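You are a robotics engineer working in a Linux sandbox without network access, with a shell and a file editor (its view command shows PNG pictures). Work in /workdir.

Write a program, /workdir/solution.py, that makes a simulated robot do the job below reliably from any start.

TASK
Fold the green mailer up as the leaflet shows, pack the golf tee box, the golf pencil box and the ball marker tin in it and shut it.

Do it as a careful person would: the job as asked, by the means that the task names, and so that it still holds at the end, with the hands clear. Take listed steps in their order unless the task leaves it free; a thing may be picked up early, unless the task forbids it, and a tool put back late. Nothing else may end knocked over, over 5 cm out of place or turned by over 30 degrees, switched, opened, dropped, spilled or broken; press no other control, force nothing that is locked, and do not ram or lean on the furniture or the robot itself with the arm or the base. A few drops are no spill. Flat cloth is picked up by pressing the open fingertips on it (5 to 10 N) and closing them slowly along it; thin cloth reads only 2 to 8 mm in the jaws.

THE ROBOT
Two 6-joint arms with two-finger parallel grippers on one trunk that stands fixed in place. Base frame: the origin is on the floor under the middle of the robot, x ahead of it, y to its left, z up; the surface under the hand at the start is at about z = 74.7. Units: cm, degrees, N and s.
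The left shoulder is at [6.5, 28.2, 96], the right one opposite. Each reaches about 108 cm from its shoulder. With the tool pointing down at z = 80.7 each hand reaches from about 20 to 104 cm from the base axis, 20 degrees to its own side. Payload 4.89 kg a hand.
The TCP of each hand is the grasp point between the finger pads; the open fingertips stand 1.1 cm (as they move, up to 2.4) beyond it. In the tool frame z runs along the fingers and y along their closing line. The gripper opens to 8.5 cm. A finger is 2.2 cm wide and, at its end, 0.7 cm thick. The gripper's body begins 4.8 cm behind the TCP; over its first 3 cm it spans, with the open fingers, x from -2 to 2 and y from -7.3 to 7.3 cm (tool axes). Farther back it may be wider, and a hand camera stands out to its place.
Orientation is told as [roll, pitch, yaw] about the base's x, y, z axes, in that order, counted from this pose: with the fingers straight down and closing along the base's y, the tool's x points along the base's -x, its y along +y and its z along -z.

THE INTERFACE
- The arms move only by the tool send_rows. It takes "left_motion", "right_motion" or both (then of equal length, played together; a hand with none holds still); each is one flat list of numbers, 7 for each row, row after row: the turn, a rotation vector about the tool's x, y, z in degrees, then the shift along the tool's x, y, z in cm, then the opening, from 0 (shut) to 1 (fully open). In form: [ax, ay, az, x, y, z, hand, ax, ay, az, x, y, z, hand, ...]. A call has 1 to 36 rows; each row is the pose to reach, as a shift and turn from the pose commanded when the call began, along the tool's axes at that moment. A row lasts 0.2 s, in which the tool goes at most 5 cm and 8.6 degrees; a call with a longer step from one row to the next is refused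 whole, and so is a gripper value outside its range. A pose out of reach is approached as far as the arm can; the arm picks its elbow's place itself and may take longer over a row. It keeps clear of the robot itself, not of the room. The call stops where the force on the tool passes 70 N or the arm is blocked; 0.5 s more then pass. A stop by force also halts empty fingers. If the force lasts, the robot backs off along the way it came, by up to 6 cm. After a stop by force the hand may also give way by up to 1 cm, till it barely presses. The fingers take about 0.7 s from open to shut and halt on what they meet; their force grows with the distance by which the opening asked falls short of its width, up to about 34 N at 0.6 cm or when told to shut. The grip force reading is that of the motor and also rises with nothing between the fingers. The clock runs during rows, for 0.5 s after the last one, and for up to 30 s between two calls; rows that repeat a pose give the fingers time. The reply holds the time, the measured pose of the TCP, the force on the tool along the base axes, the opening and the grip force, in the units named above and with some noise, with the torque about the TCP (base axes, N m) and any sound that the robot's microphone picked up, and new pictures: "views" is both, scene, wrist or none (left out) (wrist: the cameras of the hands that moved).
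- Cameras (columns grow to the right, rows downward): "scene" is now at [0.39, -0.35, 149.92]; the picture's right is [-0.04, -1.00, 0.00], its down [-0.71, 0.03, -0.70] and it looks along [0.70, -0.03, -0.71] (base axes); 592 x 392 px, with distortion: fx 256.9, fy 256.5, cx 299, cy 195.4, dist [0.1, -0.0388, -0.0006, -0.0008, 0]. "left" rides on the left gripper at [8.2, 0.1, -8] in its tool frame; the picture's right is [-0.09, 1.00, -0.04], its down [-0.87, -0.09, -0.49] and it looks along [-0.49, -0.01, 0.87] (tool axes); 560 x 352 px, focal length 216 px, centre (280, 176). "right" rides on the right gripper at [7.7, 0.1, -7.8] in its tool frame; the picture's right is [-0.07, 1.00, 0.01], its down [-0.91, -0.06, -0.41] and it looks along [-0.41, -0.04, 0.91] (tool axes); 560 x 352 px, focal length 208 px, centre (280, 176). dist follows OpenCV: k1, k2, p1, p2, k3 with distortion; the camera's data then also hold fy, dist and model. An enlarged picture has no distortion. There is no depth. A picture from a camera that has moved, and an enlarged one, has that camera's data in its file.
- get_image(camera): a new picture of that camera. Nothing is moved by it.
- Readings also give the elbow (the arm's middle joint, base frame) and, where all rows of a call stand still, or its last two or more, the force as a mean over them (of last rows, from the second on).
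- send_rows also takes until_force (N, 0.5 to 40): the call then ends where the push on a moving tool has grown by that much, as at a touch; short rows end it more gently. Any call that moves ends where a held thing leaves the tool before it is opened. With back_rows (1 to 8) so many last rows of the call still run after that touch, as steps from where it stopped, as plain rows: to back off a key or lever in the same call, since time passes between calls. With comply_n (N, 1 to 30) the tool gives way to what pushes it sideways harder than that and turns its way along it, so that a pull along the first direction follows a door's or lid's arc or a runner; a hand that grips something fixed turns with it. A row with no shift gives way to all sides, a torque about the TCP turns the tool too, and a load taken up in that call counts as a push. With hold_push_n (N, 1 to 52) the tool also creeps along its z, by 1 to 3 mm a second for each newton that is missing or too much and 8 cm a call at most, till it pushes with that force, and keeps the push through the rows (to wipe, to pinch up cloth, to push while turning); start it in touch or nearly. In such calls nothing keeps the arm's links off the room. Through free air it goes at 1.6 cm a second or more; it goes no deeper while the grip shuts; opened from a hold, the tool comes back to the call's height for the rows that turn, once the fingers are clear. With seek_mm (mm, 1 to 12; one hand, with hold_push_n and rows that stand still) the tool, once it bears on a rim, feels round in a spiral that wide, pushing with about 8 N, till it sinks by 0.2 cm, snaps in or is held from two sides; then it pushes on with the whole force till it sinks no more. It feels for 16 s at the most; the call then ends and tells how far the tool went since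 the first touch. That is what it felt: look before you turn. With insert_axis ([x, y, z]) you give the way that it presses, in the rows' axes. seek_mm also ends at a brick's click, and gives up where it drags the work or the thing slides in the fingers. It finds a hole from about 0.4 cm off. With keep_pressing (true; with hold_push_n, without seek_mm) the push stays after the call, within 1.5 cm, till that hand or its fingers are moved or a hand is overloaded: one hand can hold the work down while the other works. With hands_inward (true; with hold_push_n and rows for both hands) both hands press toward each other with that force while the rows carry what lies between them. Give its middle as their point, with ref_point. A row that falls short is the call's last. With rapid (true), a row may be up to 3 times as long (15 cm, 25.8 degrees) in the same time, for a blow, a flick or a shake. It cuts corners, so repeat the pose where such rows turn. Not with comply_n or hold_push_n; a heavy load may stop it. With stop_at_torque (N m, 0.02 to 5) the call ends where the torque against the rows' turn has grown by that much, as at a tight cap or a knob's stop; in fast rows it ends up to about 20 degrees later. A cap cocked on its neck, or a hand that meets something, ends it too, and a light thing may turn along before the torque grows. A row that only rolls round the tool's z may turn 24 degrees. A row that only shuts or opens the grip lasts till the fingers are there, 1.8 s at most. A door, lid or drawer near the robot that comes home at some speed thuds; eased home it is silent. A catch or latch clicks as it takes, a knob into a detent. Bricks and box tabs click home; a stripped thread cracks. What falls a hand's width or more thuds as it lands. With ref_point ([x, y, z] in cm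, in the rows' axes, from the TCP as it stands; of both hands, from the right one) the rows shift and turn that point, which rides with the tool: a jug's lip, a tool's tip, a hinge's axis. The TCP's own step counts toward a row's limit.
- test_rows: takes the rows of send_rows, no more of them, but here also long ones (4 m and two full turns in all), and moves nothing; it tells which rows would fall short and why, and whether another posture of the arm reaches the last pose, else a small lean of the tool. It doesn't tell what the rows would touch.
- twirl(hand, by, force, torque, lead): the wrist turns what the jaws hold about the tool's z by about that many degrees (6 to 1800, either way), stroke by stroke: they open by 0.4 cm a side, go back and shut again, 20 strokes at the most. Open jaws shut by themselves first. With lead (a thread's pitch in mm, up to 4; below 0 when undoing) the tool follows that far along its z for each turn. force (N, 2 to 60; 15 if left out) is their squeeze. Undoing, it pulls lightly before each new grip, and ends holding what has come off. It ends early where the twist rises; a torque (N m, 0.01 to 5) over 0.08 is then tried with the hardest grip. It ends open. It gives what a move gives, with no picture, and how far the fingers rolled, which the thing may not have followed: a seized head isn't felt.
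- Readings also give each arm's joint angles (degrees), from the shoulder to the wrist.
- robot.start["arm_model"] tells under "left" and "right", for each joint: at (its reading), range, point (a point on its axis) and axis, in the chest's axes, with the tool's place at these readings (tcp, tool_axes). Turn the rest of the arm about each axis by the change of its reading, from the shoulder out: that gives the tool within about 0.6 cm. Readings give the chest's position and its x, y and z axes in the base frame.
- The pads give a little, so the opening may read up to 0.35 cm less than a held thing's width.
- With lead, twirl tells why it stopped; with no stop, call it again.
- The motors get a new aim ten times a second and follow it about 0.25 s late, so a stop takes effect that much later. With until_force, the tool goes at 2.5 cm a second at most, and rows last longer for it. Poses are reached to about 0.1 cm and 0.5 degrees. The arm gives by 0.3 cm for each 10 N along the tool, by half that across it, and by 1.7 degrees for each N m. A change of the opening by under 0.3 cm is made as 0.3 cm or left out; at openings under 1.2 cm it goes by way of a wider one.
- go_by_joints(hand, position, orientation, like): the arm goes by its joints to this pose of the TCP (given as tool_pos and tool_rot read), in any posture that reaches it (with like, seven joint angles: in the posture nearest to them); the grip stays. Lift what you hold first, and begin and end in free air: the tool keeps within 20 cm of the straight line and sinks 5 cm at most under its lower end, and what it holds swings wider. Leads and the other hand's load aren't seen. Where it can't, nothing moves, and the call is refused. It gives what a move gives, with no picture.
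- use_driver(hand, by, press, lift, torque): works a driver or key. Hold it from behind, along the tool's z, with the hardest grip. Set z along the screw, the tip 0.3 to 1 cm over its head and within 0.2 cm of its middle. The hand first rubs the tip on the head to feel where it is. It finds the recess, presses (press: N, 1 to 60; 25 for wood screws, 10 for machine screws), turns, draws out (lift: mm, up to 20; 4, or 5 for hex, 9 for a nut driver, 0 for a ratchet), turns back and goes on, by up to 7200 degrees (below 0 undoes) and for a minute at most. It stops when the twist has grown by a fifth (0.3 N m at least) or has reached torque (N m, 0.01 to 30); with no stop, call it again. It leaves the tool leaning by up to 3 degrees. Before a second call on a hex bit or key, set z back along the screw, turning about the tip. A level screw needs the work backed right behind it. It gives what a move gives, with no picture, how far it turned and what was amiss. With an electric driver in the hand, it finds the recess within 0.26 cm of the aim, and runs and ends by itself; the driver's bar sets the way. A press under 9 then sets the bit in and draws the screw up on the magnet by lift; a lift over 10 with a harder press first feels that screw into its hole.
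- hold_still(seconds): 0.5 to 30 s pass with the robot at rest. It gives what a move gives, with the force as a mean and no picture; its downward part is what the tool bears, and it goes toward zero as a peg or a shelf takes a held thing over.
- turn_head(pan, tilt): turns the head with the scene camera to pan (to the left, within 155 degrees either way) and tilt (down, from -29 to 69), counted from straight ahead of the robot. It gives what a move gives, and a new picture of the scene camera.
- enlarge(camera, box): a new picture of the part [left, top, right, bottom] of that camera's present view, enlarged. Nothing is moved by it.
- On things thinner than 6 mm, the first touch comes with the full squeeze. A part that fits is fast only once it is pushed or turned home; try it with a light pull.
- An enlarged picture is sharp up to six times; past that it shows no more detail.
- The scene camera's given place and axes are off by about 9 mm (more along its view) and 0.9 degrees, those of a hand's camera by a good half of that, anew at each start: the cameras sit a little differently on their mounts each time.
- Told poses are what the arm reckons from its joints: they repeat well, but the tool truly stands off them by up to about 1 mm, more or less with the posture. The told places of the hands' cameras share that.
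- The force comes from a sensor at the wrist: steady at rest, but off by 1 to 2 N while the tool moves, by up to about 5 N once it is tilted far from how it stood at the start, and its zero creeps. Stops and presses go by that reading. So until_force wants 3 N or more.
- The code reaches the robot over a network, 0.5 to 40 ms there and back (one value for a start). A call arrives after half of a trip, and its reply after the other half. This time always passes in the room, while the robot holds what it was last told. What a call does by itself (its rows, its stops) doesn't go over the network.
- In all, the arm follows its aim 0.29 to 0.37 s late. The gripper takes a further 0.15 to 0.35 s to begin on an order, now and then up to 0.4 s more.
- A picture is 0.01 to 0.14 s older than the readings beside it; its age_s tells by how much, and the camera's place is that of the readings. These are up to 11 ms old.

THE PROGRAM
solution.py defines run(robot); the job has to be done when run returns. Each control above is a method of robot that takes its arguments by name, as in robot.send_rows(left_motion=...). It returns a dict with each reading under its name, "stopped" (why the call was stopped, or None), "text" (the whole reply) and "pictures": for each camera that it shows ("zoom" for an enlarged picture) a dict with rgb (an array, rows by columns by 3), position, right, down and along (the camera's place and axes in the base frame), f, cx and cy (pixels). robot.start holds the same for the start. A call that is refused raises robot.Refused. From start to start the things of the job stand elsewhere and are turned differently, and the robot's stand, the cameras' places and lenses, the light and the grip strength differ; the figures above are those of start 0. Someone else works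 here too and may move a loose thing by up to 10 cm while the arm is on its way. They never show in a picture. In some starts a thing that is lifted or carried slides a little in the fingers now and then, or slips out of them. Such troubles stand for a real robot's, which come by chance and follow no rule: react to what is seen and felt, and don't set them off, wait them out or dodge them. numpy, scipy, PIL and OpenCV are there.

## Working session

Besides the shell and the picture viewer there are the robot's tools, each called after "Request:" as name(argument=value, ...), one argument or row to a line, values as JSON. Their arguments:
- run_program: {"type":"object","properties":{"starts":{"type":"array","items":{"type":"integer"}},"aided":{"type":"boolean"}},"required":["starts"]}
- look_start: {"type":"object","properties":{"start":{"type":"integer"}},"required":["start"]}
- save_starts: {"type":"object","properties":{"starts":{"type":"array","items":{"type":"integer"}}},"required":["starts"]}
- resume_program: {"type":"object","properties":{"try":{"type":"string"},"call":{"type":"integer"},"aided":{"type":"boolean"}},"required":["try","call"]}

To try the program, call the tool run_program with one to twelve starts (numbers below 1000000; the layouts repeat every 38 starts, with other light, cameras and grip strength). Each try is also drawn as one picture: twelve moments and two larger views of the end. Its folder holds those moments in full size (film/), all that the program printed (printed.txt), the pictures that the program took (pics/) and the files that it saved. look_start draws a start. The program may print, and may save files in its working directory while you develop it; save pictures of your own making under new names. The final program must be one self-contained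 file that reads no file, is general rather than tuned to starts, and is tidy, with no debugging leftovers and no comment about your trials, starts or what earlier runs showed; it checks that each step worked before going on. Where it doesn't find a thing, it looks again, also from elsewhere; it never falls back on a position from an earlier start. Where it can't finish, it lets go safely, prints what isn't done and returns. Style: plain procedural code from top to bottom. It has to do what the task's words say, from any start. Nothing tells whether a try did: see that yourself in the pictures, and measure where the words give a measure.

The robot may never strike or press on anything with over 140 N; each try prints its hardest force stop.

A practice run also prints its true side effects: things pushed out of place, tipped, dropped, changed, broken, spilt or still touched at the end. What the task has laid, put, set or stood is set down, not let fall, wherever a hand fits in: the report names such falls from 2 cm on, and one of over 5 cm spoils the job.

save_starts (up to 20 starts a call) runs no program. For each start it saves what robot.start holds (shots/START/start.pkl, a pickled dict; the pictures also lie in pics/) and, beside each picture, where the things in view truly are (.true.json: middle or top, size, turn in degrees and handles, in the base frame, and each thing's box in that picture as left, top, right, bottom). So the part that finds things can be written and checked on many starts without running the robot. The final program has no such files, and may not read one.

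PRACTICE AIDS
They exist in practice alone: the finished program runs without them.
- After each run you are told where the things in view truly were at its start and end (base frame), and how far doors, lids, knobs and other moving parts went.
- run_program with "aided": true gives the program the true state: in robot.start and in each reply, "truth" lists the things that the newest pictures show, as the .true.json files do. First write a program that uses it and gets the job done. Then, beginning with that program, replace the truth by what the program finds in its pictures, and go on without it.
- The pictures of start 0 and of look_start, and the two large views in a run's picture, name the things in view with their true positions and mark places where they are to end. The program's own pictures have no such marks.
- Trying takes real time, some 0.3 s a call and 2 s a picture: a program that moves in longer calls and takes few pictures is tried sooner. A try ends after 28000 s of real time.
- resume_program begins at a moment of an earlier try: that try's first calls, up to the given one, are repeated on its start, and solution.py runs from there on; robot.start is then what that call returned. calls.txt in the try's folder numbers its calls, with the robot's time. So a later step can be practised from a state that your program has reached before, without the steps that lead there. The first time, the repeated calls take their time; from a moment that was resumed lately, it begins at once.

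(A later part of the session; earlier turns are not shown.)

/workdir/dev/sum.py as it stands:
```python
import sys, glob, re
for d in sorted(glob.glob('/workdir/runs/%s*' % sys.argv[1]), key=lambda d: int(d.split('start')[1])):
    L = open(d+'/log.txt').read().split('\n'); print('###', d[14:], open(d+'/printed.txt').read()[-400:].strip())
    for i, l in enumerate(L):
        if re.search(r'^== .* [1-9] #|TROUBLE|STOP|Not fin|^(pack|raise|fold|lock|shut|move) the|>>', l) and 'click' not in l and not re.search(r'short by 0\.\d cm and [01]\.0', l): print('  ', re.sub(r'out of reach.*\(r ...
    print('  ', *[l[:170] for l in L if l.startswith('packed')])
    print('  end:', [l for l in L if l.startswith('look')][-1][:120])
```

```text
truly, parts that move: green mailer left outer wall turns from 90 (shut) to 0 (open) degrees: -0 at the start, -0.5 to 90.3 on the way, 89.6 at the end; green mailer left wall top turns from 90 (shut) to 0 (open) degrees: 0 at the start, 0 to 98.1 on the way, 93.3 at the end; green mailer left back ear turns from 90 (shut) to 0 (open) degrees: 0 at the start, -41 to 144 on the way, 89.5 at the end; green mailer left inner wall turns from 90 (shut) to 0 (open) degrees: 0 at the start, 0 to 109.5 on the way, 86.1 at the end; green mailer left front ear turns from 90 (shut) to 0 (open) degrees: -0 at the start, -12.8 to 150 on the way, 89.5 at the end; green mailer back wall turns from 90 (shut) to 0 (open) degrees: -0 at the start, -0.1 to 151.2 on the way, 91 at the end; green mailer left lid wing turns from 90 (shut) to 0 (open) degrees: 0 at the start, 0 to 150.7 on the way, 89.2 at the end; green mailer front wall turns from 90 (shut) to 0 (open) degrees: 0 at the start, 0 to 141.3 on the way, 89.3 at the end

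start 44: the program ran to its end; ended at 904 s after 399 calls; force stops 0; side effects: gift markers was dropped, not set down; ball marker tin was let fall 7 cm into its place; picture: runs/039_start44/film.png
truly, at the start (base frame, cm): green mailer middle [76.7, 17.2, 75.5], turned -76.0 degrees; golf tee box middle [49.8, -11.9, 76.6], turned -72.0 degrees; green mailer inside top [77.0, 17.3, 75.6], turned -76.0 degrees; golf pencil box middle [55.3, -17.2, 76.6], turned -148.0 degrees; ball marker tin middle [58.0, -22.2, 76.5], turned 0.0 degrees; green mailer left front ear middle [65.1, 25.7, 75.5], turned to -0.0 degrees (shut 90.0, open 0.0); gift tray middle [54.2, -18.2, 75.8], turned -146.0 degrees; green mailer front wall middle [67.7, 15.0, 75.5], turned to 0.0 degrees (shut 90.0, open 0.0); green mailer left outer wall middle [73.6, 29.4, 75.5], turned to -0.0 degrees (shut 90.0, open 0.0); green mailer right front ear middle [70.5, 4.3, 75.5], turned to -0.0 degrees (shut 90.0, open 0.0); green mailer left wall top middle [72.6, 33.2, 75.5], turned to 0.0 degrees (shut 90.0, open 0.0); green mailer left inner wall middle [71.7, 37.0, 75.5], turned to 0.0 degrees (shut 90.0, open 0.0); green mailer right outer wall middle [79.7, 5.1, 75.5], turned to -0.0 degrees (shut 90.0, open 0.0); green mailer left back ear middle [82.8, 30.2, 75.5], turned to 0.0 degrees (shut 90.0, open 0.0); green mailer back wall middle [85.7, 19.5, 75.5], turned to -0.0 degrees (shut 90.0, open 0.0); green mailer right wall top middle [80.7, 1.3, 75.5], turned to 0.0 degrees (shut 90.0, open 0.0)
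truly, at the end (base frame, cm): green mailer middle [61.5, 14.9, 75.5], turned -90.0 degrees; golf tee box middle [62.1, 19.5, 76.5], turned 179.0 degrees; green mailer inside top [61.9, 14.9, 75.6], turned -90.0 degrees; golf pencil box middle [62.3, 14.2, 76.4], turned 180.0 degrees; green mailer right wall top middle [61.5, 6.4, 82.8], turned to 87.5 degrees (shut 90.0, open 0.0); green mailer left wall top middle [61.5, 23.4, 82.8], turned to 90.6 degrees (shut 90.0, open 0.0); green mailer right outer wall middle [61.5, 6.0, 79.1], turned to 89.6 degrees (shut 90.0, open 0.0); green mailer right lid wing middle [61.7, 7.2, 79.8], turned to 90.6 degrees (shut 90.0, open 0.0); green mailer right inner wall middle [61.5, 6.7, 79.2], turned to 91.9 degrees (shut 90.0, open 0.0); green mailer left lid wing middle [61.7, 22.6, 79.8], turned to 89.2 degrees (shut 90.0, open 0.0); green mailer left outer wall middle [61.5, 23.7, 79.1], turned to 89.6 degrees (shut 90.0, open 0.0); green mailer right front ear middle [58.3, 6.4, 79.0], turned to 89.5 degrees (shut 90.0, open 0.0); green mailer left inner wall middle [61.5, 23.0, 79.2], turned to 88.9 degrees (shut 90.0, open 0.0); green mailer left front ear middle [58.3, 23.4, 79.0], turned to 89.5 degrees (shut 90.0, open 0.0); green mailer left back ear middle [64.5, 23.4, 78.9], turned to 89.5 degrees (shut 90.0, open 0.0); green mailer lid middle [61.5, 14.9, 82.5], turned to 91.4 degrees (shut 90.0, open 0.0)
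truly, parts that move: green mailer left front ear turns from 90 (shut) to 0 (open) degrees: -0 at the start, -11.6 to 148.7 on the way, 89.5 at the end; green mailer front wall turns from 90 (shut) to 0 (open) degrees: 0 at the start, 0 to 140.7 on the way, 89.3 at the end; green mailer left outer wall turns from 90 (shut) to 0 (open) degrees: -0 at the start, -0 to 90.3 on the way, 89.6 at the end; green mailer right front ear turns from 90 (shut) to 0 (open) degrees: -0 at the start, -11.6 to 147.4 on the way, 89.5 at the end; green mailer left wall top turns from 90 (shut) to 0 (open) degrees: 0 at the start, 0 to 98 on the way, 90.6 at the end; green mailer left inner wall turns from 90 (shut) to 0 (open) degrees: 0 at the start, 0 to 109.5 on the way, 88.9 at the end; green mailer right outer wall turns from 90 (shut) to 0 (open) degrees: -0 at the start, -0 to 90.3 on the way, 89.6 at the end; green mailer left back ear turns from 90 (shut) to 0 (open) degrees: 0 at the start, -42.7 to 142.2 on the way, 89.5 at the end

start 45: the program ran to its end; ended at 872 s after 373 calls; force stops 0; side effects: none; picture: runs/039_start45/film.png
truly, at the start (base frame, cm): green mailer middle [77.6, 24.3, 75.6], turned -129.0 degrees; golf tee box middle [72.1, -11.7, 76.8], turned 165.0 degrees; green mailer inside top [77.9, 24.1, 75.7], turned -129.0 degrees; golf pencil box middle [69.7, -18.7, 76.7], turned -174.0 degrees; ball marker tin middle [69.8, -25.0, 76.7], turned -151.0 degrees; green mailer front wall middle [70.4, 30.1, 75.6], turned to 0.0 degrees (shut 90.0, open 0.0); green mailer right front ear middle [63.6, 21.4, 75.6], turned to -0.0 degrees (shut 90.0, open 0.0); gift tray middle [71.4, -19.1, 76.0], turned -178.0 degrees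; green mailer left front ear middle [77.3, 38.7, 75.6], turned to -0.0 degrees (shut 90.0, open 0.0); green mailer right outer wall middle [69.8, 14.5, 75.6], turned to -0.0 degrees (shut 90.0, open 0.0); green mailer right wall top middle [67.3, 11.4, 75.6], turned to 0.0 degrees (shut 90.0, open 0.0); green mailer left outer wall middle [85.4, 34.1, 75.6], turned to -0.0 degrees (shut 90.0, open 0.0); green mailer right inner wall middle [64.9, 8.4, 75.6], turned to 0.0 degrees (shut 90.0, open 0.0); green mailer left wall top middle [87.9, 37.2, 75.6], turned to 0.0 degrees (shut 90.0, open 0.0); green mailer back wall middle [84.9, 18.5, 75.6], turned to -0.0 degrees (shut 90.0, open 0.0); green mailer right back ear middle [77.9, 10.0, 75.6], turned to 0.0 degrees (shut 90.0, open 0.0)
truly, at the end (base frame, cm): green mailer middle [71.5, 13.9, 75.6], turned -86.0 degrees; golf tee box middle [71.5, 18.7, 76.6], turned -176.0 degrees; green mailer inside top [71.9, 14.0, 75.7], turned -86.0 degrees; golf pencil box middle [72.0, 13.6, 76.6], turned -176.0 degrees; green mailer right wall top middle [72.1, 5.4, 82.9], turned to 89.7 degrees (shut 90.0, open 0.0); green mailer left wall top middle [70.9, 22.4, 82.9], turned to 91.0 degrees (shut 90.0, open 0.0); green mailer right lid wing middle [72.2, 6.2, 80.0], turned to 89.2 degrees (shut 90.0, open 0.0); green mailer right outer wall middle [72.1, 5.1, 79.3], turned to 89.6 degrees (shut 90.0, open 0.0); green mailer left lid wing middle [71.1, 21.6, 80.0], turned to 89.7 degrees (shut 90.0, open 0.0); green mailer left outer wall middle [70.8, 22.8, 79.3], turned to 89.6 degrees (shut 90.0, open 0.0); green mailer right inner wall middle [72.1, 5.8, 79.3], turned to 89.8 degrees (shut 90.0, open 0.0);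 green mailer left inner wall middle [70.9, 22.1, 79.3], turned to 88.4 degrees (shut 90.0, open 0.0); green mailer right front ear middle [68.9, 5.2, 79.1], turned to 89.5 degrees (shut 90.0, open 0.0); green mailer right back ear middle [75.1, 5.7, 79.1], turned to 89.5 degrees (shut 90.0, open 0.0); green mailer left front ear middle [67.7, 22.2, 79.1], turned to 89.5 degrees (shut 90.0, open 0.0); green mailer left back ear middle [73.9, 22.6, 79.1], turned to 89.5 degrees (shut 90.0, open 0.0)
truly, parts that move: green mailer front wall turns from 90 (shut) to 0 (open) degrees: 0 at the start, 0 to 140.3 on the way, 89.3 at the end; green mailer right front ear turns from 90 (shut) to 0 (open) degrees: -0 at the start, -10.6 to 148.2 on the way, 89.5 at the end; green mailer left front ear turns from 90 (shut) to 0 (open) degrees: -0 at the start, -10.6 to 149.3 on the way, 89.5 at the end; green mailer right outer wall turns from 90 (shut) to 0 (open) degrees: -0 at the start, -0 to 90.3 on the way, 89.6 at the end; green mailer right wall top turns from 90 (shut) to 0 (open) degrees: 0 at the start, 0 to 95.5 on the way, 89.7 at the end; green mailer left outer wall turns from 90 (shut) to 0 (open) degrees: -0 at the start, -0.2 to 90.3 on the way, 89.6 at the end; green mailer right inner wall turns from 90 (shut) to 0 (open) degrees: 0 at the start, 0 to 109.5 on the way, 89.8 at the end; green mailer left wall top turns from 90 (shut) to 0 (open) degrees: 0 at the start, 0 to 97.9 on the way, 91 at the end

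start 49: the program ran to its end; ended at 859 s after 376 calls; force stops 0; side effects: none; picture: runs/039_start49/film.png
truly, at the start (base frame, cm): green mailer middle [69.2, 27.1, 75.1], turned -82.0 degrees; golf tee box middle [80.2, -27.5, 76.3], turned 27.0 degrees; green mailer inside top [69.6, 27.1, 75.3], turned -82.0 degrees; golf pencil box middle [79.7, -18.8, 76.2], turned 172.0 degrees; ball marker tin middle [79.6, -11.4, 76.2], turned 140.0 degrees; green mailer front wall middle [60.0, 25.7, 75.1], turned to 0.0 degrees (shut 90.0, open 0.0); green mailer right front ear middle [61.7, 14.8, 75.1], turned to -0.0 degrees (shut 90.0, open 0.0); green mailer left front ear middle [58.5, 36.6, 75.1], turned to -0.0 degrees (shut 90.0, open 0.0); green mailer right outer wall middle [71.0, 14.7, 75.1], turned to -0.0 degrees (shut 90.0, open 0.0); green mailer right wall top middle [71.5, 10.7, 75.1], turned to 0.0 degrees (shut 90.0, open 0.0); green mailer left outer wall middle [67.4, 39.4, 75.1], turned to -0.0 degrees (shut 90.0, open 0.0); green mailer right inner wall middle [72.1, 6.9, 75.1], turned to 0.0 degrees (shut 90.0, open 0.0); green mailer back wall middle [78.4, 28.4, 75.1], turned to -0.0 degrees (shut 90.0, open 0.0); green mailer left wall top middle [66.8, 43.4, 75.1], turned to 0.0 degrees (shut 90.0, open 0.0); green mailer right back ear middle [79.8, 17.5, 75.1], turned to 0.0 degrees (shut 90.0, open 0.0); gift tray middle [81.3, -19.4, 75.5], turned 2.0 degrees
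truly, at the end (base frame, cm): green mailer middle [62.0, 14.9, 75.1], turned -89.0 degrees; golf tee box middle [62.5, 19.9, 76.2], turned 1.0 degrees; green mailer inside top [62.4, 14.9, 75.3], turned -89.0 degrees; green mailer right wall top middle [62.2, 6.4, 82.4], turned to 91.2 degrees (shut 90.0, open 0.0); green mailer left wall top middle [61.9, 23.4, 82.4], turned to 89.0 degrees (shut 90.0, open 0.0); green mailer right lid wing middle [62.4, 7.2, 79.5], turned to 89.3 degrees (shut 90.0, open 0.0); green mailer left lid wing middle [62.1, 22.6, 79.5], turned to 89.2 degrees (shut 90.0, open 0.0); green mailer right outer wall middle [62.2, 6.0, 78.8], turned to 89.6 degrees (shut 90.0, open 0.0); green mailer left outer wall middle [61.9, 23.7, 78.8], turned to 89.6 degrees (shut 90.0, open 0.0); green mailer left inner wall middle [61.9, 23.0, 78.9], turned to 90.4 degrees (shut 90.0, open 0.0); green mailer right inner wall middle [62.2, 6.7, 78.8], turned to 88.3 degrees (shut 90.0, open 0.0); green mailer right front ear middle [59.0, 6.3, 78.7], turned to 89.5 degrees (shut 90.0, open 0.0); green mailer left front ear middle [58.7, 23.3, 78.7], turned to 89.5 degrees (shut 90.0, open 0.0); green mailer left back ear middle [64.9, 23.4, 78.6], turned to 89.5 degrees (shut 90.0, open 0.0); green mailer lid middle [62.1, 14.9, 82.2], turned to 91.4 degrees (shut 90.0, open 0.0); green mailer back wall middle [67.6, 15.0, 78.8], turned to 91.0 degrees (shut 90.0, open 0.0)
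truly, parts that move: green mailer front wall turns from 90 (shut) to 0 (open) degrees: 0 at the start, 0 to 140.1 on the way, 89.3 at the end; green mailer right front ear turns from 90 (shut) to 0 (open) degrees: -0 at the start, -10.3 to 149.4 on the way, 89.5 at the end; green mailer left front ear turns from 90 (shut) to 0 (open) degrees: -0 at the start, -10.3 to 150.4 on the way, 89.5 at the end; green mailer right outer wall turns from 90 (shut) to 0 (open) degrees: -0 at the start, -0 to 90.3 on the way, 89.6 at the end; green mailer right wall top turns from 90 (shut) to 0 (open) degrees: 0 at the start, 0 to 98.7 on the way, 91.2 at the end; green mailer left outer wall turns from 90 (shut) to 0 (open) degrees: -0 at the start, -0.2 to 90.3 on the way, 89.6 at the end; green mailer right inner wall turns from 90 (shut) to 0 (open) degrees: 0 at the start, 0 to 110.6 on the way, 88.3 at the end; green mailer back wall turns from 90 (shut) to 0 (open) degrees: -0 at the start, -0 to 151.9 on the way, 91 at the end

start 50: the program ran to its end; ended at 883 s after 466 calls; force stops 0; side effects: none; picture: runs/039_start50/film.png
truly, at the start (base frame, cm): green mailer middle [71.9, 23.5, 75.1], turned -118.0 degrees; golf tee box middle [86.0, -24.7, 76.4], turned -102.0 degrees; green mailer inside top [72.3, 23.4, 75.3], turned -118.0 degrees; golf pencil box middle [84.3, -16.8, 76.2], turned 177.0 degrees; ball marker tin middle [82.5, -9.6, 76.2], turned -116.0 degrees; green mailer left front ear middle [68.9, 37.6, 75.1], turned to -0.0 degrees (shut 90.0, open 0.0); green mailer front wall middle [63.7, 27.8, 75.1], turned to 0.0 degrees (shut 90.0, open 0.0); green mailer left outer wall middle [77.7, 34.6, 75.1], turned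 to -0.0 degrees (shut 90.0, open 0.0); green mailer left wall top middle [79.5, 38.2, 75.1], turned to 0.0 degrees (shut 90.0, open 0.0); green mailer left inner wall middle [81.4, 41.6, 75.1], turned to 0.0 degrees (shut 90.0, open 0.0); green mailer right front ear middle [58.7, 18.0, 75.1], turned to -0.0 degrees (shut 90.0, open 0.0); green mailer left back ear middle [85.1, 29.1, 75.1], turned to 0.0 degrees (shut 90.0, open 0.0); gift tray middle [82.6, -17.7, 75.5], turned 10.0 degrees; green mailer back wall middle [80.2, 19.2, 75.1], turned to -0.0 degrees (shut 90.0, open 0.0); green mailer right outer wall middle [66.1, 12.5, 75.1], turned to -0.0 degrees (shut 90.0, open 0.0); green mailer right wall top middle [64.3, 8.9, 75.1], turned to 0.0 degrees (shut 90.0, open 0.0)
truly, at the end (base frame, cm): green mailer middle [63.9, 15.9, 75.1], turned -88.0 degrees; golf tee box middle [64.2, 20.6, 76.3], turned -178.0 degrees; green mailer inside top [64.3, 15.9, 75.3], turned -88.0 degrees; golf pencil box middle [84.3, -16.8, 76.2], turned 177.0 degrees; ball marker tin middle [67.2, 11.0, 76.1], turned -99.0 degrees; green mailer left lid wing middle [69.3, 26.5, 87.9], turned to 0.1 degrees (shut 90.0, open 0.0); green mailer right lid wing middle [70.0, 5.6, 87.9], turned to 0.5 degrees (shut 90.0, open 0.0); green mailer tuck flap middle [69.7, 16.1, 96.7], turned to 0.6 degrees (shut 90.0, open 0.0); green mailer right wall top middle [64.2, 7.3, 82.4], turned to 89.1 degrees (shut 90.0, open 0.0); green mailer left wall top middle [63.6, 24.4, 82.4], turned to 93.8 degrees (shut 90.0, open 0.0); green mailer lid middle [69.7, 16.1, 87.9], turned to 0.3 degrees (shut 90.0, open 0.0); green mailer left outer wall middle [63.6, 24.7, 78.8], turned to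 89.6 degrees (shut 90.0, open 0.0); green mailer right outer wall middle [64.2, 7.0, 78.8], turned to 89.6 degrees (shut 90.0, open 0.0); green mailer right inner wall middle [64.2, 7.7, 78.9], turned to 90.3 degrees (shut 90.0, open 0.0); green mailer left inner wall middle [63.6, 24.0, 78.8], turned to 85.6 degrees (shut 90.0, open 0.0); green mailer left back ear middle [66.8, 24.5, 78.7], turned to 89.5 degrees (shut 90.0, open 0.0)
truly, parts that move: green mailer left front ear turns from 90 (shut) to 0 (open) degrees: -0 at the start, -13.9 to 150.7 on the way, 89.5 at the end; green mailer front wall turns from 90 (shut) to 0 (open) degrees: 0 at the start, 0 to 141.8 on the way, 90.1 at the end; green mailer left outer wall turns from 90 (shut) to 0 (open) degrees: -0 at the start, -1 to 90.3 on the way, 89.6 at the end; green mailer left wall top turns from 90 (shut) to 0 (open) degrees: 0 at the start, 0 to 98.1 on the way, 93.8 at the end; green mailer left inner wall turns from 90 (shut) to 0 (open) degrees: 0 at the start, 0 to 110.1 on the way, 85.6 at the end; green mailer right front ear turns from 90 (shut) to 0 (open) degrees: -0 at the start, -13.9 to 148.7 on the way, 89.5 at the end; green mailer left back ear turns from 90 (shut) to 0 (open) degrees: 0 at the start, -42 to 139.4 on the way, 89.5 at the end; green mailer back wall turns from 90 (shut) to 0 (open) degrees: -0 at the start, -0.2 to 151.5 on the way, 89.4 at the end

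start 52: the program ran to its end; ended at 858 s after 371 calls; force stops 0; side effects: none; picture: runs/039_start52/film.png
truly, at the start (base frame, cm): green mailer middle [52.6, 21.2, 75.3], turned -159.0 degrees; golf tee box middle [59.0, -26.0, 76.5], turned 65.0 degrees; green mailer inside top [52.7, 20.9, 75.5], turned -159.0 degrees; golf pencil box middle [50.2, -24.1, 76.3], turned 30.0 degrees; ball marker tin middle [46.8, -17.5, 76.4], turned 169.0 degrees; green mailer left outer wall middle [64.2, 25.8, 75.3], turned to -0.0 degrees (shut 90.0, open 0.0); green mailer left back ear middle [66.1, 16.7, 75.3], turned to 0.0 degrees (shut 90.0, open 0.0); green mailer left wall top middle [67.9, 27.2, 75.3], turned to 0.0 degrees (shut 90.0, open 0.0); green mailer left inner wall middle [71.6, 28.6, 75.3], turned to 0.0 degrees (shut 90.0, open 0.0); green mailer left front ear middle [59.5, 33.8, 75.3], turned to -0.0 degrees (shut 90.0, open 0.0); green mailer back wall middle [55.9, 12.6, 75.3], turned to -0.0 degrees (shut 90.0, open 0.0); green mailer left lid wing middle [68.9, 7.8, 75.3], turned to 0.0 degrees (shut 90.0, open 0.0); green mailer front wall middle [49.2, 29.9, 75.3], turned to 0.0 degrees (shut 90.0, open 0.0); gift tray middle [51.7, -22.8, 75.6], turned 56.0 degrees; green mailer lid middle [59.2, 4.0, 75.3], turned to -0.0 degrees (shut 90.0, open 0.0); green mailer right back ear middle [45.6, 8.7, 75.3], turned to 0.0 degrees (shut 90.0, open 0.0)
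truly, at the end (base frame, cm): green mailer middle [60.5, 11.8, 75.3], turned -90.0 degrees; green mailer right wall top middle [60.5, 3.3, 82.6], turned to 90.7 degrees (shut 90.0, open 0.0); green mailer left wall top middle [60.5, 20.3, 82.6], turned to 90.2 degrees (shut 90.0, open 0.0); green mailer left lid wing middle [60.7, 19.5, 79.7], turned to 89.2 degrees (shut 90.0, open 0.0); green mailer right lid wing middle [60.7, 4.1, 79.7], turned to 89.8 degrees (shut 90.0, open 0.0); green mailer right outer wall middle [60.5, 2.9, 79.0], turned to 89.6 degrees (shut 90.0, open 0.0); green mailer left outer wall middle [60.5, 20.6, 79.0], turned to 89.6 degrees (shut 90.0, open 0.0); green mailer right inner wall middle [60.5, 3.6, 79.0], turned to 88.8 degrees (shut 90.0, open 0.0); green mailer left inner wall middle [60.5, 19.9, 79.0], turned to 89.2 degrees (shut 90.0, open 0.0); green mailer right front ear middle [57.3, 3.3, 78.9], turned to 89.5 degrees (shut 90.0, open 0.0); green mailer left back ear middle [63.6, 20.3, 78.8], turned to 89.5 degrees (shut 90.0, open 0.0); green mailer left front ear middle [57.4, 20.3, 78.9], turned to 89.5 degrees (shut 90.0, open 0.0); green mailer lid middle [60.5, 11.8, 82.4], turned to 91.4 degrees (shut 90.0, open 0.0); gift tray middle [51.7, -22.8, 75.6], turned 56.0 degrees; green mailer back wall middle [66.1, 11.8, 79.0], turned to 91.0 degrees (shut 90.0, open 0.0); green mailer front wall middle [54.8, 11.8, 78.9], turned to 89.4 degrees (shut 90.0, open 0.0)
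truly, parts that move: green mailer left outer wall turns from 90 (shut) to 0 (open) degrees: -0 at the start, -0 to 90.2 on the way, 89.6 at the end; green mailer left back ear turns from 90 (shut) to 0 (open) degrees: 0 at the start, -43.7 to 143.2 on the way, 89.5 at the end; green mailer left wall top turns from 90 (shut) to 0 (open) degrees: 0 at the start, 0 to 98.1 on the way, 90.2 at the end; green mailer left inner wall turns from 90 (shut) to 0 (open) degrees: 0 at the start, 0 to 110.1 on the way, 89.2 at the end; green mailer left front ear turns from 90 (shut) to 0 (open) degrees: -0 at the start, -12.6 to 149.2 on the way, 89.5 at the end; green mailer back wall turns from 90 (shut) to 0 (open) degrees: -0 at the start, -0 to 152 on the way, 91 at the end; green mailer left lid wing turns from 90 (shut) to 0 (open) degrees: 0 at the start, 0 to 149.6 on the way, 89.2 at the end; green mailer front wall turns from 90 (shut) to 0 (open) degrees: 0 at the start, 0 to 141.2 on the way, 89.4 at the end

start 54: the program ran to its end; ended at 860 s after 357 calls; force stops 0; side effects: none; picture: runs/039_start54/film.png
truly, at the start (base frame, cm): green mailer middle [75.5, 27.6, 74.8], turned -74.0 degrees; golf tee box middle [68.7, -9.7, 76.0], turned 0.0 degrees; green mailer inside top [75.8, 27.7, 74.9], turned -74.0 degrees; golf pencil box middle [68.4, -18.9, 75.9], turned 142.0 degrees; ball marker tin middle [65.7, -28.8, 75.9], turned 180.0 degrees; green mailer left front ear middle [63.6, 35.6, 74.8], turned to -0.0 degrees (shut 90.0, open 0.0); green mailer front wall middle [66.6, 25.0, 74.8], turned to 0.0 degrees (shut 90.0, open 0.0); gift tray middle [67.4, -18.5, 75.2], turned -178.0 degrees; green mailer left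 outer wall middle [72.0, 39.6, 74.8], turned to -0.0 degrees (shut 90.0, open 0.0); green mailer left wall top middle [70.8, 43.4, 74.8], turned to 0.0 degrees (shut 90.0, open 0.0); green mailer left inner wall middle [69.8, 47.2, 74.8], turned to 0.0 degrees (shut 90.0, open 0.0); green mailer right front ear middle [69.7, 14.4, 74.8], turned to -0.0 degrees (shut 90.0, open 0.0); green mailer left back ear middle [81.2, 40.7, 74.8], turned to 0.0 degrees (shut 90.0, open 0.0); green mailer right outer wall middle [78.9, 15.6, 74.8], turned to -0.0 degrees (shut 90.0, open 0.0); green mailer back wall middle [84.4, 30.2, 74.8], turned to -0.0 degrees (shut 90.0, open 0.0); green mailer right wall top middle [80.1, 11.7, 74.8], turned to 0.0 degrees (shut 90.0, open 0.0)
truly, at the end (base frame, cm): green mailer middle [61.4, 16.0, 74.8], turned -88.0 degrees; golf tee box middle [61.6, 20.8, 75.9], turned 2.0 degrees; green mailer inside top [61.8, 16.1, 74.9], turned -88.0 degrees; green mailer right wall top middle [61.8, 7.5, 82.1], turned to 89.8 degrees (shut 90.0, open 0.0); green mailer left wall top middle [61.0, 24.6, 82.1], turned to 89.7 degrees (shut 90.0, open 0.0); green mailer right lid wing middle [61.9, 8.4, 79.1], turned to 90.1 degrees (shut 90.0, open 0.0); green mailer right outer wall middle [61.8, 7.2, 78.5], turned to 89.6 degrees (shut 90.0, open 0.0); green mailer left lid wing middle [61.3, 23.7, 79.1], turned to 90.3 degrees (shut 90.0, open 0.0); green mailer left outer wall middle [61.0, 24.9, 78.5], turned to 89.6 degrees (shut 90.0, open 0.0); green mailer right inner wall middle [61.7, 7.9, 78.5], turned to 89.7 degrees (shut 90.0, open 0.0); green mailer left inner wall middle [61.1, 24.2, 78.5], turned to 89.7 degrees (shut 90.0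, open 0.0); green mailer right front ear middle [58.6, 7.4, 78.3], turned to 89.5 degrees (shut 90.0, open 0.0); green mailer left front ear middle [57.9, 24.4, 78.3], turned to 89.5 degrees (shut 90.0, open 0.0); green mailer left back ear middle [64.1, 24.7, 78.2], turned to 89.5 degrees (shut 90.0, open 0.0); green mailer lid middle [61.4, 16.0, 81.8], turned to 91.4 degrees (shut 90.0, open 0.0); gift tray middle [67.6, -17.5, 75.2], turned -178.0 degrees
truly, parts that move: green mailer left front ear turns from 90 (shut) to 0 (open) degrees: -0 at the start, -10.8 to 148.7 on the way, 89.5 at the end; green mailer front wall turns from 90 (shut) to 0 (open) degrees: 0 at the start, 0 to 140.3 on the way, 89.3 at the end; green mailer left outer wall turns from 90 (shut) to 0 (open) degrees: -0 at the start, -0.9 to 90.3 on the way, 89.6 at the end; green mailer left wall top turns from 90 (shut) to 0 (open) degrees: 0 at the start, 0 to 98.2 on the way, 89.7 at the end; green mailer left inner wall turns from 90 (shut) to 0 (open) degrees: 0 at the start, 0 to 109.7 on the way, 89.7 at the end; green mailer right front ear turns from 90 (shut) to 0 (open) degrees: -0 at the start, -10.8 to 150.1 on the way, 89.5 at the end; green mailer left back ear turns from 90 (shut) to 0 (open) degrees: 0 at the start, -41.4 to 143.8 on the way, 89.5 at the end; green mailer right outer wall turns from 90 (shut) to 0 (open) degrees: -0 at the start, -0 to 90.3 on the way, 89.6 at the end

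start 56: the program ran to its end; ended at 837 s after 356 calls; force stops 0; side effects: none; picture: runs/039_start56/film.png
truly, at the start (base frame, cm): green mailer middle [48.9, 22.9, 75.2], turned -129.0 degrees; golf tee box middle [46.6, -13.6, 76.4], turned -111.0 degrees; green mailer inside top [49.2, 22.6, 75.3], turned -129.0 degrees; golf pencil box middle [53.5, -20.1, 76.3], turned 47.0 degrees; ball marker tin middle [61.7, -18.4, 76.2], turned -175.0 degrees; green mailer left inner wall middle [61.6, 38.8, 75.2], turned to 0.0 degrees (shut 90.0, open 0.0); green mailer left wall top middle [59.2, 35.8, 75.2], turned to 0.0 degrees (shut 90.0, open 0.0); green mailer left outer wall middle [56.7, 32.6, 75.2], turned to -0.0 degrees (shut 90.0, open 0.0); green mailer left back ear middle [62.9, 25.8, 75.2], turned to 0.0 degrees (shut 90.0, open 0.0); green mailer left front ear middle [48.6, 37.2, 75.2], turned to -0.0 degrees (shut 90.0, open 0.0); gift tray middle [54.5, -17.5, 75.5], turned -101.0 degrees; green mailer left lid wing middle [69.7, 19.5, 75.2], turned to 0.0 degrees (shut 90.0, open 0.0); green mailer back wall middle [56.2, 17.1, 75.2], turned to -0.0 degrees (shut 90.0, open 0.0); green mailer front wall middle [41.7, 28.7, 75.2], turned to 0.0 degrees (shut 90.0, open 0.0); green mailer right lid wing middle [56.7, 3.3, 75.2], turned to 0.0 degrees (shut 90.0, open 0.0); green mailer lid middle [63.3, 11.4, 75.2], turned to -0.0 degrees (shut 90.0, open 0.0)
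truly, at the end (base frame, cm): green mailer middle [60.5, 11.7, 75.2], turned -90.0 degrees; golf tee box middle [60.6, 15.9, 76.3], turned -180.0 degrees; green mailer right wall top middle [60.5, 3.2, 82.5], turned to 86.4 degrees (shut 90.0, open 0.0); green mailer left wall top middle [60.5, 20.2, 82.4], turned to 93.1 degrees (shut 90.0, open 0.0); green mailer left lid wing middle [60.7, 19.5, 79.5], turned to 89.3 degrees (shut 90.0, open 0.0); green mailer left outer wall middle [60.5, 20.6, 78.8], turned to 89.6 degrees (shut 90.0, open 0.0); green mailer right lid wing middle [60.7, 4.0, 79.5], turned to 89.2 degrees (shut 90.0, open 0.0); green mailer right outer wall middle [60.5, 2.9, 78.8], turned to 89.6 degrees (shut 90.0, open 0.0); green mailer right inner wall middle [60.5, 3.6, 78.9], turned to 93.0 degrees (shut 90.0, open 0.0); green mailer left inner wall middle [60.5, 19.9, 78.8], turned to 86.4 degrees (shut 90.0, open 0.0); green mailer left back ear middle [63.5, 20.3, 78.6], turned to 89.5 degrees (shut 90.0, open 0.0); green mailer left front ear middle [57.3, 20.2, 78.7], turned to 89.5 degrees (shut 90.0, open 0.0); green mailer right front ear middle [57.4, 3.2, 78.7], turned to 89.5 degrees (shut 90.0, open 0.0); green mailer right back ear middle [63.6, 3.2, 78.6], turned to 89.5 degrees (shut 90.0, open 0.0); gift tray middle [54.5, -17.5, 75.5], turned -101.0 degrees; green mailer lid middle [60.5, 11.7, 82.2], turned to 91.4 degrees (shut 90.0, open 0.0)
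truly, parts that move: green mailer left inner wall turns from 90 (shut) to 0 (open) degrees: 0 at the start, 0 to 110 on the way, 86.4 at the end; green mailer left wall top turns from 90 (shut) to 0 (open) degrees: 0 at the start, 0 to 98 on the way, 93.1 at the end; green mailer left outer wall turns from 90 (shut) to 0 (open) degrees: -0 at the start, -0.2 to 90.1 on the way, 89.6 at the end; green mailer left back ear turns from 90 (shut) to 0 (open) degrees: 0 at the start, -42 to 144.5 on the way, 89.5 at the end; green mailer left front ear turns from 90 (shut) to 0 (open) degrees: -0 at the start, -12.7 to 149.4 on the way, 89.5 at the end; green mailer left lid wing turns from 90 (shut) to 0 (open) degrees: 0 at the start, 0 to 150.7 on the way, 89.3 at the end; green mailer back wall turns from 90 (shut) to 0 (open) degrees: -0 at the start, -0 to 151.5 on the way, 91 at the end; green mailer front wall turns from 90 (shut) to 0 (open) degrees: 0 at the start, 0 to 141.2 on the way, 89.3 at the end

start 41: the program ran to its end; ended at 849 s after 355 calls; force stops 0; side effects: none; picture: runs/039_start41/film.png
truly, at the start (base frame, cm): green mailer middle [68.5, 24.7, 75.0], turned -97.0 degrees; golf tee box middle [79.7, -7.0, 76.1], turned -139.0 degrees; green mailer inside top [68.9, 24.6, 75.1], turned -97.0 degrees; golf pencil box middle [76.2, -15.9, 76.0], turned 129.0 degrees; ball marker tin middle [72.1, -23.9, 76.1], turned 177.0 degrees; gift tray middle [76.1, -14.0, 75.3], turned 154.0 degrees; green mailer front wall middle [59.3, 25.7, 75.0], turned to 0.0 degrees (shut 90.0, open 0.0); green mailer left front ear middle [60.7, 36.7, 75.0], turned to -0.0 degrees (shut 90.0, open 0.0); green mailer right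 inner wall middle [66.2, 4.4, 75.0], turned to 0.0 degrees (shut 90.0, open 0.0); green mailer right front ear middle [58.2, 14.8, 75.0], turned to -0.0 degrees (shut 90.0, open 0.0); green mailer left outer wall middle [70.0, 37.1, 75.0], turned to -0.0 degrees (shut 90.0, open 0.0); green mailer right wall top middle [66.6, 8.3, 75.0], turned to 0.0 degrees (shut 90.0, open 0.0); green mailer left wall top middle [70.4, 41.0, 75.0], turned to 0.0 degrees (shut 90.0, open 0.0); green mailer right outer wall middle [67.1, 12.2, 75.0], turned to -0.0 degrees (shut 90.0, open 0.0); green mailer left inner wall middle [70.9, 44.9, 75.0], turned to 0.0 degrees (shut 90.0, open 0.0); green mailer back wall middle [77.8, 23.6, 75.0], turned to -0.0 degrees (shut 90.0, open 0.0)
truly, at the end (base frame, cm): green mailer middle [63.8, 21.9, 75.0], turned -88.0 degrees; green mailer inside top [64.2, 21.9, 75.1], turned -88.0 degrees; green mailer right wall top middle [64.1, 13.4, 82.3], turned to 90.5 degrees (shut 90.0, open 0.0); green mailer left wall top middle [63.5, 30.4, 82.3], turned to 89.4 degrees (shut 90.0, open 0.0); green mailer right outer wall middle [64.1, 13.1, 78.6], turned to 89.6 degrees (shut 90.0, open 0.0); green mailer right lid wing middle [64.3, 14.3, 79.3], turned to 90.9 degrees (shut 90.0, open 0.0); green mailer left lid wing middle [63.7, 29.7, 79.3], turned to 89.2 degrees (shut 90.0, open 0.0); green mailer left outer wall middle [63.5, 30.8, 78.6], turned to 89.6 degrees (shut 90.0, open 0.0); green mailer right inner wall middle [64.1, 13.8, 78.7], turned to 89.0 degrees (shut 90.0, open 0.0); green mailer left inner wall middle [63.5, 30.1, 78.7], turned to 90.0 degrees (shut 90.0, open 0.0); green mailer right front ear middle [60.9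, 13.3, 78.5], turned to 89.5 degrees (shut 90.0, open 0.0); green mailer left front ear middle [60.3, 30.3, 78.5], turned to 89.5 degrees (shut 90.0, open 0.0); green mailer left back ear middle [66.6, 30.5, 78.4], turned to 89.5 degrees (shut 90.0, open 0.0); green mailer lid middle [63.8, 21.9, 82.0], turned to 91.4 degrees (shut 90.0, open 0.0); gift tray middle [76.1, -13.7, 75.3], turned 154.0 degrees; green mailer back wall middle [69.4, 22.1, 78.6], turned to 91.0 degrees (shut 90.0, open 0.0)
truly, parts that move: green mailer front wall turns from 90 (shut) to 0 (open) degrees: 0 at the start, 0 to 140.2 on the way, 89.3 at the end; green mailer left front ear turns from 90 (shut) to 0 (open) degrees: -0 at the start, -10.5 to 149.4 on the way, 89.5 at the end; green mailer right inner wall turns from 90 (shut) to 0 (open) degrees: 0 at the start, 0 to 108.9 on the way, 89 at the end; green mailer right front ear turns from 90 (shut) to 0 (open) degrees: -0 at the start, -10.5 to 149.5 on the way, 89.5 at the end; green mailer left outer wall turns from 90 (shut) to 0 (open) degrees: -0 at the start, -0 to 90.1 on the way, 89.6 at the end; green mailer right wall top turns from 90 (shut) to 0 (open) degrees: 0 at the start, 0 to 98.1 on the way, 90.5 at the end; green mailer left wall top turns from 90 (shut) to 0 (open) degrees: 0 at the start, 0 to 98 on the way, 89.4 at the end; green mailer right outer wall turns from 90 (shut) to 0 (open) degrees: -0 at the start, -0 to 90.3 on the way, 89.6 at the end

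start 47: the program ran to its end; ended at 875 s after 363 calls; force stops 0; side effects: none; picture: runs/039_start47/film.png
truly, at the start (base frame, cm): green mailer middle [38.0, 20.6, 74.5], turned -105.0 degrees; golf tee box middle [53.9, -13.8, 75.6], turned -68.0 degrees; green mailer inside top [38.4, 20.5, 74.6], turned -105.0 degrees; golf pencil box middle [44.9, -14.6, 75.5], turned -138.0 degrees; ball marker tin middle [34.6, -20.0, 75.5], turned -8.0 degrees; green mailer left lid wing middle [58.5, 25.8, 74.5], turned to 0.0 degrees (shut 90.0, open 0.0); green mailer left back ear middle [49.7, 28.8, 74.5], turned to 0.0 degrees (shut 90.0, open 0.0); green mailer lid middle [55.8, 15.7, 74.5], turned to -0.0 degrees (shut 90.0, open 0.0); green mailer back wall middle [47.0, 18.1, 74.5], turned to -0.0 degrees (shut 90.0, open 0.0); green mailer left outer wall middle [41.3, 32.6, 74.5], turned to -0.0 degrees (shut 90.0, open 0.0); green mailer left wall top middle [42.3, 36.5, 74.5], turned to 0.0 degrees (shut 90.0, open 0.0); green mailer tuck flap middle [64.2, 13.4, 74.5], turned to -0.0 degrees (shut 90.0, open 0.0); green mailer left inner wall middle [43.4, 40.2, 74.5], turned to 0.0 degrees (shut 90.0, open 0.0); gift tray middle [43.7, -16.1, 74.8], turned 105.0 degrees; green mailer right lid wing middle [53.0, 5.7, 74.5], turned to 0.0 degrees (shut 90.0, open 0.0); green mailer right back ear middle [43.9, 7.5, 74.5], turned to 0.0 degrees (shut 90.0, open 0.0)
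truly, at the end (base frame, cm): green mailer middle [53.5, 14.0, 74.5], turned -92.0 degrees; golf tee box middle [54.2, 18.8, 75.5], turned 176.0 degrees; green mailer right wall top middle [53.2, 5.5, 81.8], turned to 91.1 degrees (shut 90.0, open 0.0); green mailer left wall top middle [53.8, 22.5, 81.8], turned to 92.4 degrees (shut 90.0, open 0.0); green mailer right lid wing middle [53.4, 6.3, 78.8], turned to 89.2 degrees (shut 90.0, open 0.0); green mailer right outer wall middle [53.2, 5.2, 78.2], turned to 89.6 degrees (shut 90.0, open 0.0); green mailer left lid wing middle [54.0, 21.8, 78.8], turned to 89.2 degrees (shut 90.0, open 0.0); green mailer left outer wall middle [53.8, 22.9, 78.2], turned to 89.6 degrees (shut 90.0, open 0.0); green mailer right inner wall middle [53.2, 5.9, 78.2], turned to 88.3 degrees (shut 90.0, open 0.0); green mailer right front ear middle [50.0, 5.6, 78.0], turned to 89.5 degrees (shut 90.0, open 0.0); green mailer left inner wall middle [53.8, 22.2, 78.2], turned to 87.0 degrees (shut 90.0, open 0.0); green mailer right back ear middle [56.2, 5.4, 77.9], turned to 89.5 degrees (shut 90.0, open 0.0); green mailer left front ear middle [50.6, 22.7, 78.0], turned to 89.5 degrees (shut 90.0, open 0.0); green mailer left back ear middle [56.9, 22.4, 77.9], turned to 89.5 degrees (shut 90.0, open 0.0); gift tray middle [43.3, -16.2, 74.8], turned 105.0 degrees; green mailer lid middle [53.5, 14.0, 81.5], turned to 91.4 degrees (shut 90.0, open 0.0)
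truly, parts that move: green mailer left lid wing turns from 90 (shut) to 0 (open) degrees: 0 at the start, 0 to 150 on the way, 89.2 at the end; green mailer left back ear turns from 90 (shut) to 0 (open) degrees: 0 at the start, -42.5 to 143.5 on the way, 89.5 at the end; green mailer lid turns from 90 (shut) to 0 (open) degrees: -0 at the start, -5 to 91.4 on the way, 91.4 at the end; green mailer back wall turns from 90 (shut) to 0 (open) degrees: -0 at the start, -0 to 151.6 on the way, 91 at the end; green mailer left outer wall turns from 90 (shut) to 0 (open) degrees: -0 at the start, -0.8 to 90.2 on the way, 89.6 at the end; green mailer left wall top turns from 90 (shut) to 0 (open) degrees: 0 at the start, 0 to 98 on the way, 92.4 at the end; green mailer tuck flap turns from 90 (shut) to 0 (open) degrees: -0 at the start, -9.8 to 121 on the way, 88.3 at the end; green mailer left inner wall turns from 90 (shut) to 0 (open) degrees: 0 at the start, 0 to 109.9 on the way, 87 at the end
```

```bash
cd /workdir && python3 dev/sum.py 039 | cut -c1-175
```

```text
### 039_start38 
   packed mar u 2.65..7.35 v 0.65..5.35 y0 z0.30 t0 | tee u -6.70..-2.10 v -3.85..4.65 y0 z0.30 t0 | pen u -1.05..2.45 v -4.10..5.50 y0 z0.30 t0 |
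  end: look #370 t878 at 62.2,12.0,-88.5 ag 0.90 err 0.13,0.03,-0.5 z0.02 LWT=84/90 LIW=95/89 RWT=84/91 RIW=95/88
### 039_start39 
   packed mar u 2.40..7.40 v 0.40..5.40 y0 z0.30 t0 | tee u -6.85..-1.95 v -4.10..5.10 y0 z0.30 t0 | pen u -0.95..2.35 v -3.65..5.45 y0 z0.30 t0 |
  end: look #355 t837 at 60.8,12.0,-88.2 ag 0.73 err 0.01,0.03,-0.8 z0.06 L=96 LWT=84/92 LIW=95/88
### 039_start40 
   packed mar u 2.59..7.39 v 0.23..5.03 y0 z0.30 t0 | tee u -6.94..-2.64 v -3.63..4.37 y-1 z0.30 t0 | pen u -1.07..2.33 v -3.97..5.53 y0 z0.30 t0 |
  end: look #369 t858 at 61.5,17.1,-87.1 ag 0.87 err -0.03,-0.08,0.1 z0.11 LWT=84/93 LIW=95/86 RWT=84/81 RIW=95/98
### 039_start41 
   packed mar u 2.05..7.35 v 0.09..5.39 y0 z0.30 t0 | tee u -6.96..-2.56 v -2.88..5.42 y0 z0.30 t0 | pen u -1.48..2.12 v -4.51..5.49 y0 z0.30 t0 |
  end: look #355 t849 at 63.8,22.0,-88.0 ag 0.90 err 0.08,-0.05,-0.0 z0.06 L=100 LWT=84/89 LIW=95/90 RWT=84/90 RIW=95/89
### 039_start44 
   pack the ball marker tin: the ball marker tin slipped out of the fingers
   TROUBLE #220 L0.00 F1,-1,-1 R5.52 F-1,0,0 M0.1,-0.1,0 t0
   == pack ball marker tin 1 #237
   packed mar u 2.85..7.55 v 0.45..5.15 y0 z0.30 t0 | tee u -6.75..-2.45 v -3.45..4.65 y-1 z0.30 t0 | pen u -0.85..2.45 v -3.80..5.40 y0 z0.30 t0 |
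  end: look #399 t904 at 61.5,15.0,-90.1 ag 0.87 err 0.11,0.05,0.1 z0.06 LWT=84/91 LIW=95/89
### 039_start45 
   packed mar u 2.41..7.41 v 0.36..5.36 y0 z0.30 t0 | tee u -6.84..-2.54 v -3.67..4.33 y0 z0.40 t0 | pen u -1.17..2.03 v -3.93..4.87 y0 z0.30 t0 |
  end: look #373 t872 at 71.5,14.1,-85.8 ag 0.84 err 0.17,-0.03,-0.2 z-0.04 L=101 LWT=84/91 LIW=95/88 RWT=84/90 RIW=95/90
### 039_start47 
   packed mar u 2.51..7.51 v 0.18..5.18 y0 z0.30 t0 | tee u -7.02..-2.42 v -3.71..4.79 y-2 z0.30 t0 | pen u -1.13..2.27 v -3.88..5.52 y0 z0.30 t0 |
  end: look #363 t874 at 53.4,14.1,-92.1 ag 0.75 err 0.06,0.09,0.1 z0.03 L=97 T=84 LWT=84/92 LIW=95/87 RWT=84/91 RIW=95/88
### 039_start49 
   pack the ball marker tin: the ball marker tin slipped out of the fingers
   TROUBLE #211 L0.00 F0,-1,0 R5.20 F1,-0,-0 M0.1,-0.2,0 t0
   == pack ball marker tin 1 #227
   packed mar u 2.10..7.40 v 0.17..5.47 y0 z0.30 t0 | tee u -7.39..-2.59 v -3.91..5.09 y0 z0.30 t0 | pen u -1.54..1.96 v -4.25..5.45 y0 z0.30 t0 |
  end: look #376 t859 at 62.0,15.0,-89.2 ag 0.88 err 0.07,-0.01,0.2 z0.13 L=96 LWT=84/89 LIW=95/90 RWT=84/91 RIW=95/88
### 039_start50 
   pack the ball marker tin: the ball marker tin slipped out of the fingers
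   TROUBLE #222 L0.00 F1,-1,1 R4.61 F-0,-0,0 M0.1,-0.2,-0 t0
   == pack ball marker tin 1 #241
   == pack golf tee box 1 #319
   pack the golf tee box: the golf tee box is no longer there
   TROUBLE #329 L0.00 F2,-0,0 R8.51 F-1,-0,0 M0.0,-0.2,0 t0
   == pack golf tee box 2 #348
   pack the golf tee box: the golf tee box is no longer there
   TROUBLE #358 L0.00 F2,-1,1 R8.51 F-1,-0,0 M0.0,-0.2,0 t0
   == pack golf tee box 3 #377
   pack the golf tee box: the golf tee box is no longer there
   TROUBLE #387 L0.00 F2,-0,1 R8.48 F-1,-0,-0 M0.0,-0.2,0 t0
   == pack golf tee box 4 #406
   pack the golf tee box: the golf tee box is no longer there
   TROUBLE #416 L0.00 F2,0,1 R8.51 F-0,-1,-0 M0.0,-0.2,0 t0
   == pack golf tee box 5 #435
   pack the golf tee box: the golf tee box is no longer there
   TROUBLE #445 L0.00 F2,-0,0 R8.51 F-1,-0,-0 M0.0,-0.2,0 t0
   Not finished: could not pack the golf tee box
  
  end: look #464 t878 at 64.1,15.9,-88.1 ag 0.92 err 0.03,-0.18,0.1 z0.10 LWT=84/94 LIW=95/86 RWT=84/89 RIW=95/90
### 039_start52 
   packed mar u 2.25..7.35 v 0.35..5.45 y0 z0.30 t0 | tee u -6.65..-2.15 v -3.60..4.80 y0 z0.30 t0 | pen u -1.10..2.10 v -3.45..5.45 y0 z0.30 t0 |
  end: look #371 t858 at 60.5,11.9,-90.0 ag 0.80 err 0.06,0.02,0.0 z0.07 LWT=84/90 LIW=95/89 RWT=84/91 RIW=95/89
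### 039_start54 
   packed mar u 2.75..7.45 v 0.47..5.17 y0 z0.30 t0 | tee u -7.24..-2.34 v -4.18..4.92 y-1 z0.30 t0 | pen u -0.88..2.52 v -4.08..5.22 y0 z0.30 t0 |
  end: look #357 t860 at 61.4,16.1,-87.3 ag 0.86 err 0.05,0.01,-0.7 z0.02 L=96 T=84 LWT=84/90 LIW=95/90 RWT=84/90 RIW=95/90
### 039_start56 
   packed mar u 2.45..7.35 v 0.35..5.25 y0 z0.30 t0 | tee u -6.70..-1.90 v -4.40..4.60 y0 z0.30 t0 | pen u -0.70..2.50 v -3.75..4.95 y0 z0.30 t0 |
  end: look #356 t837 at 60.6,11.7,-89.6 ag 0.80 err 0.03,-0.07,-0.4 z-0.01 L=96 T=84 LWT=84/93 LIW=95/86
```

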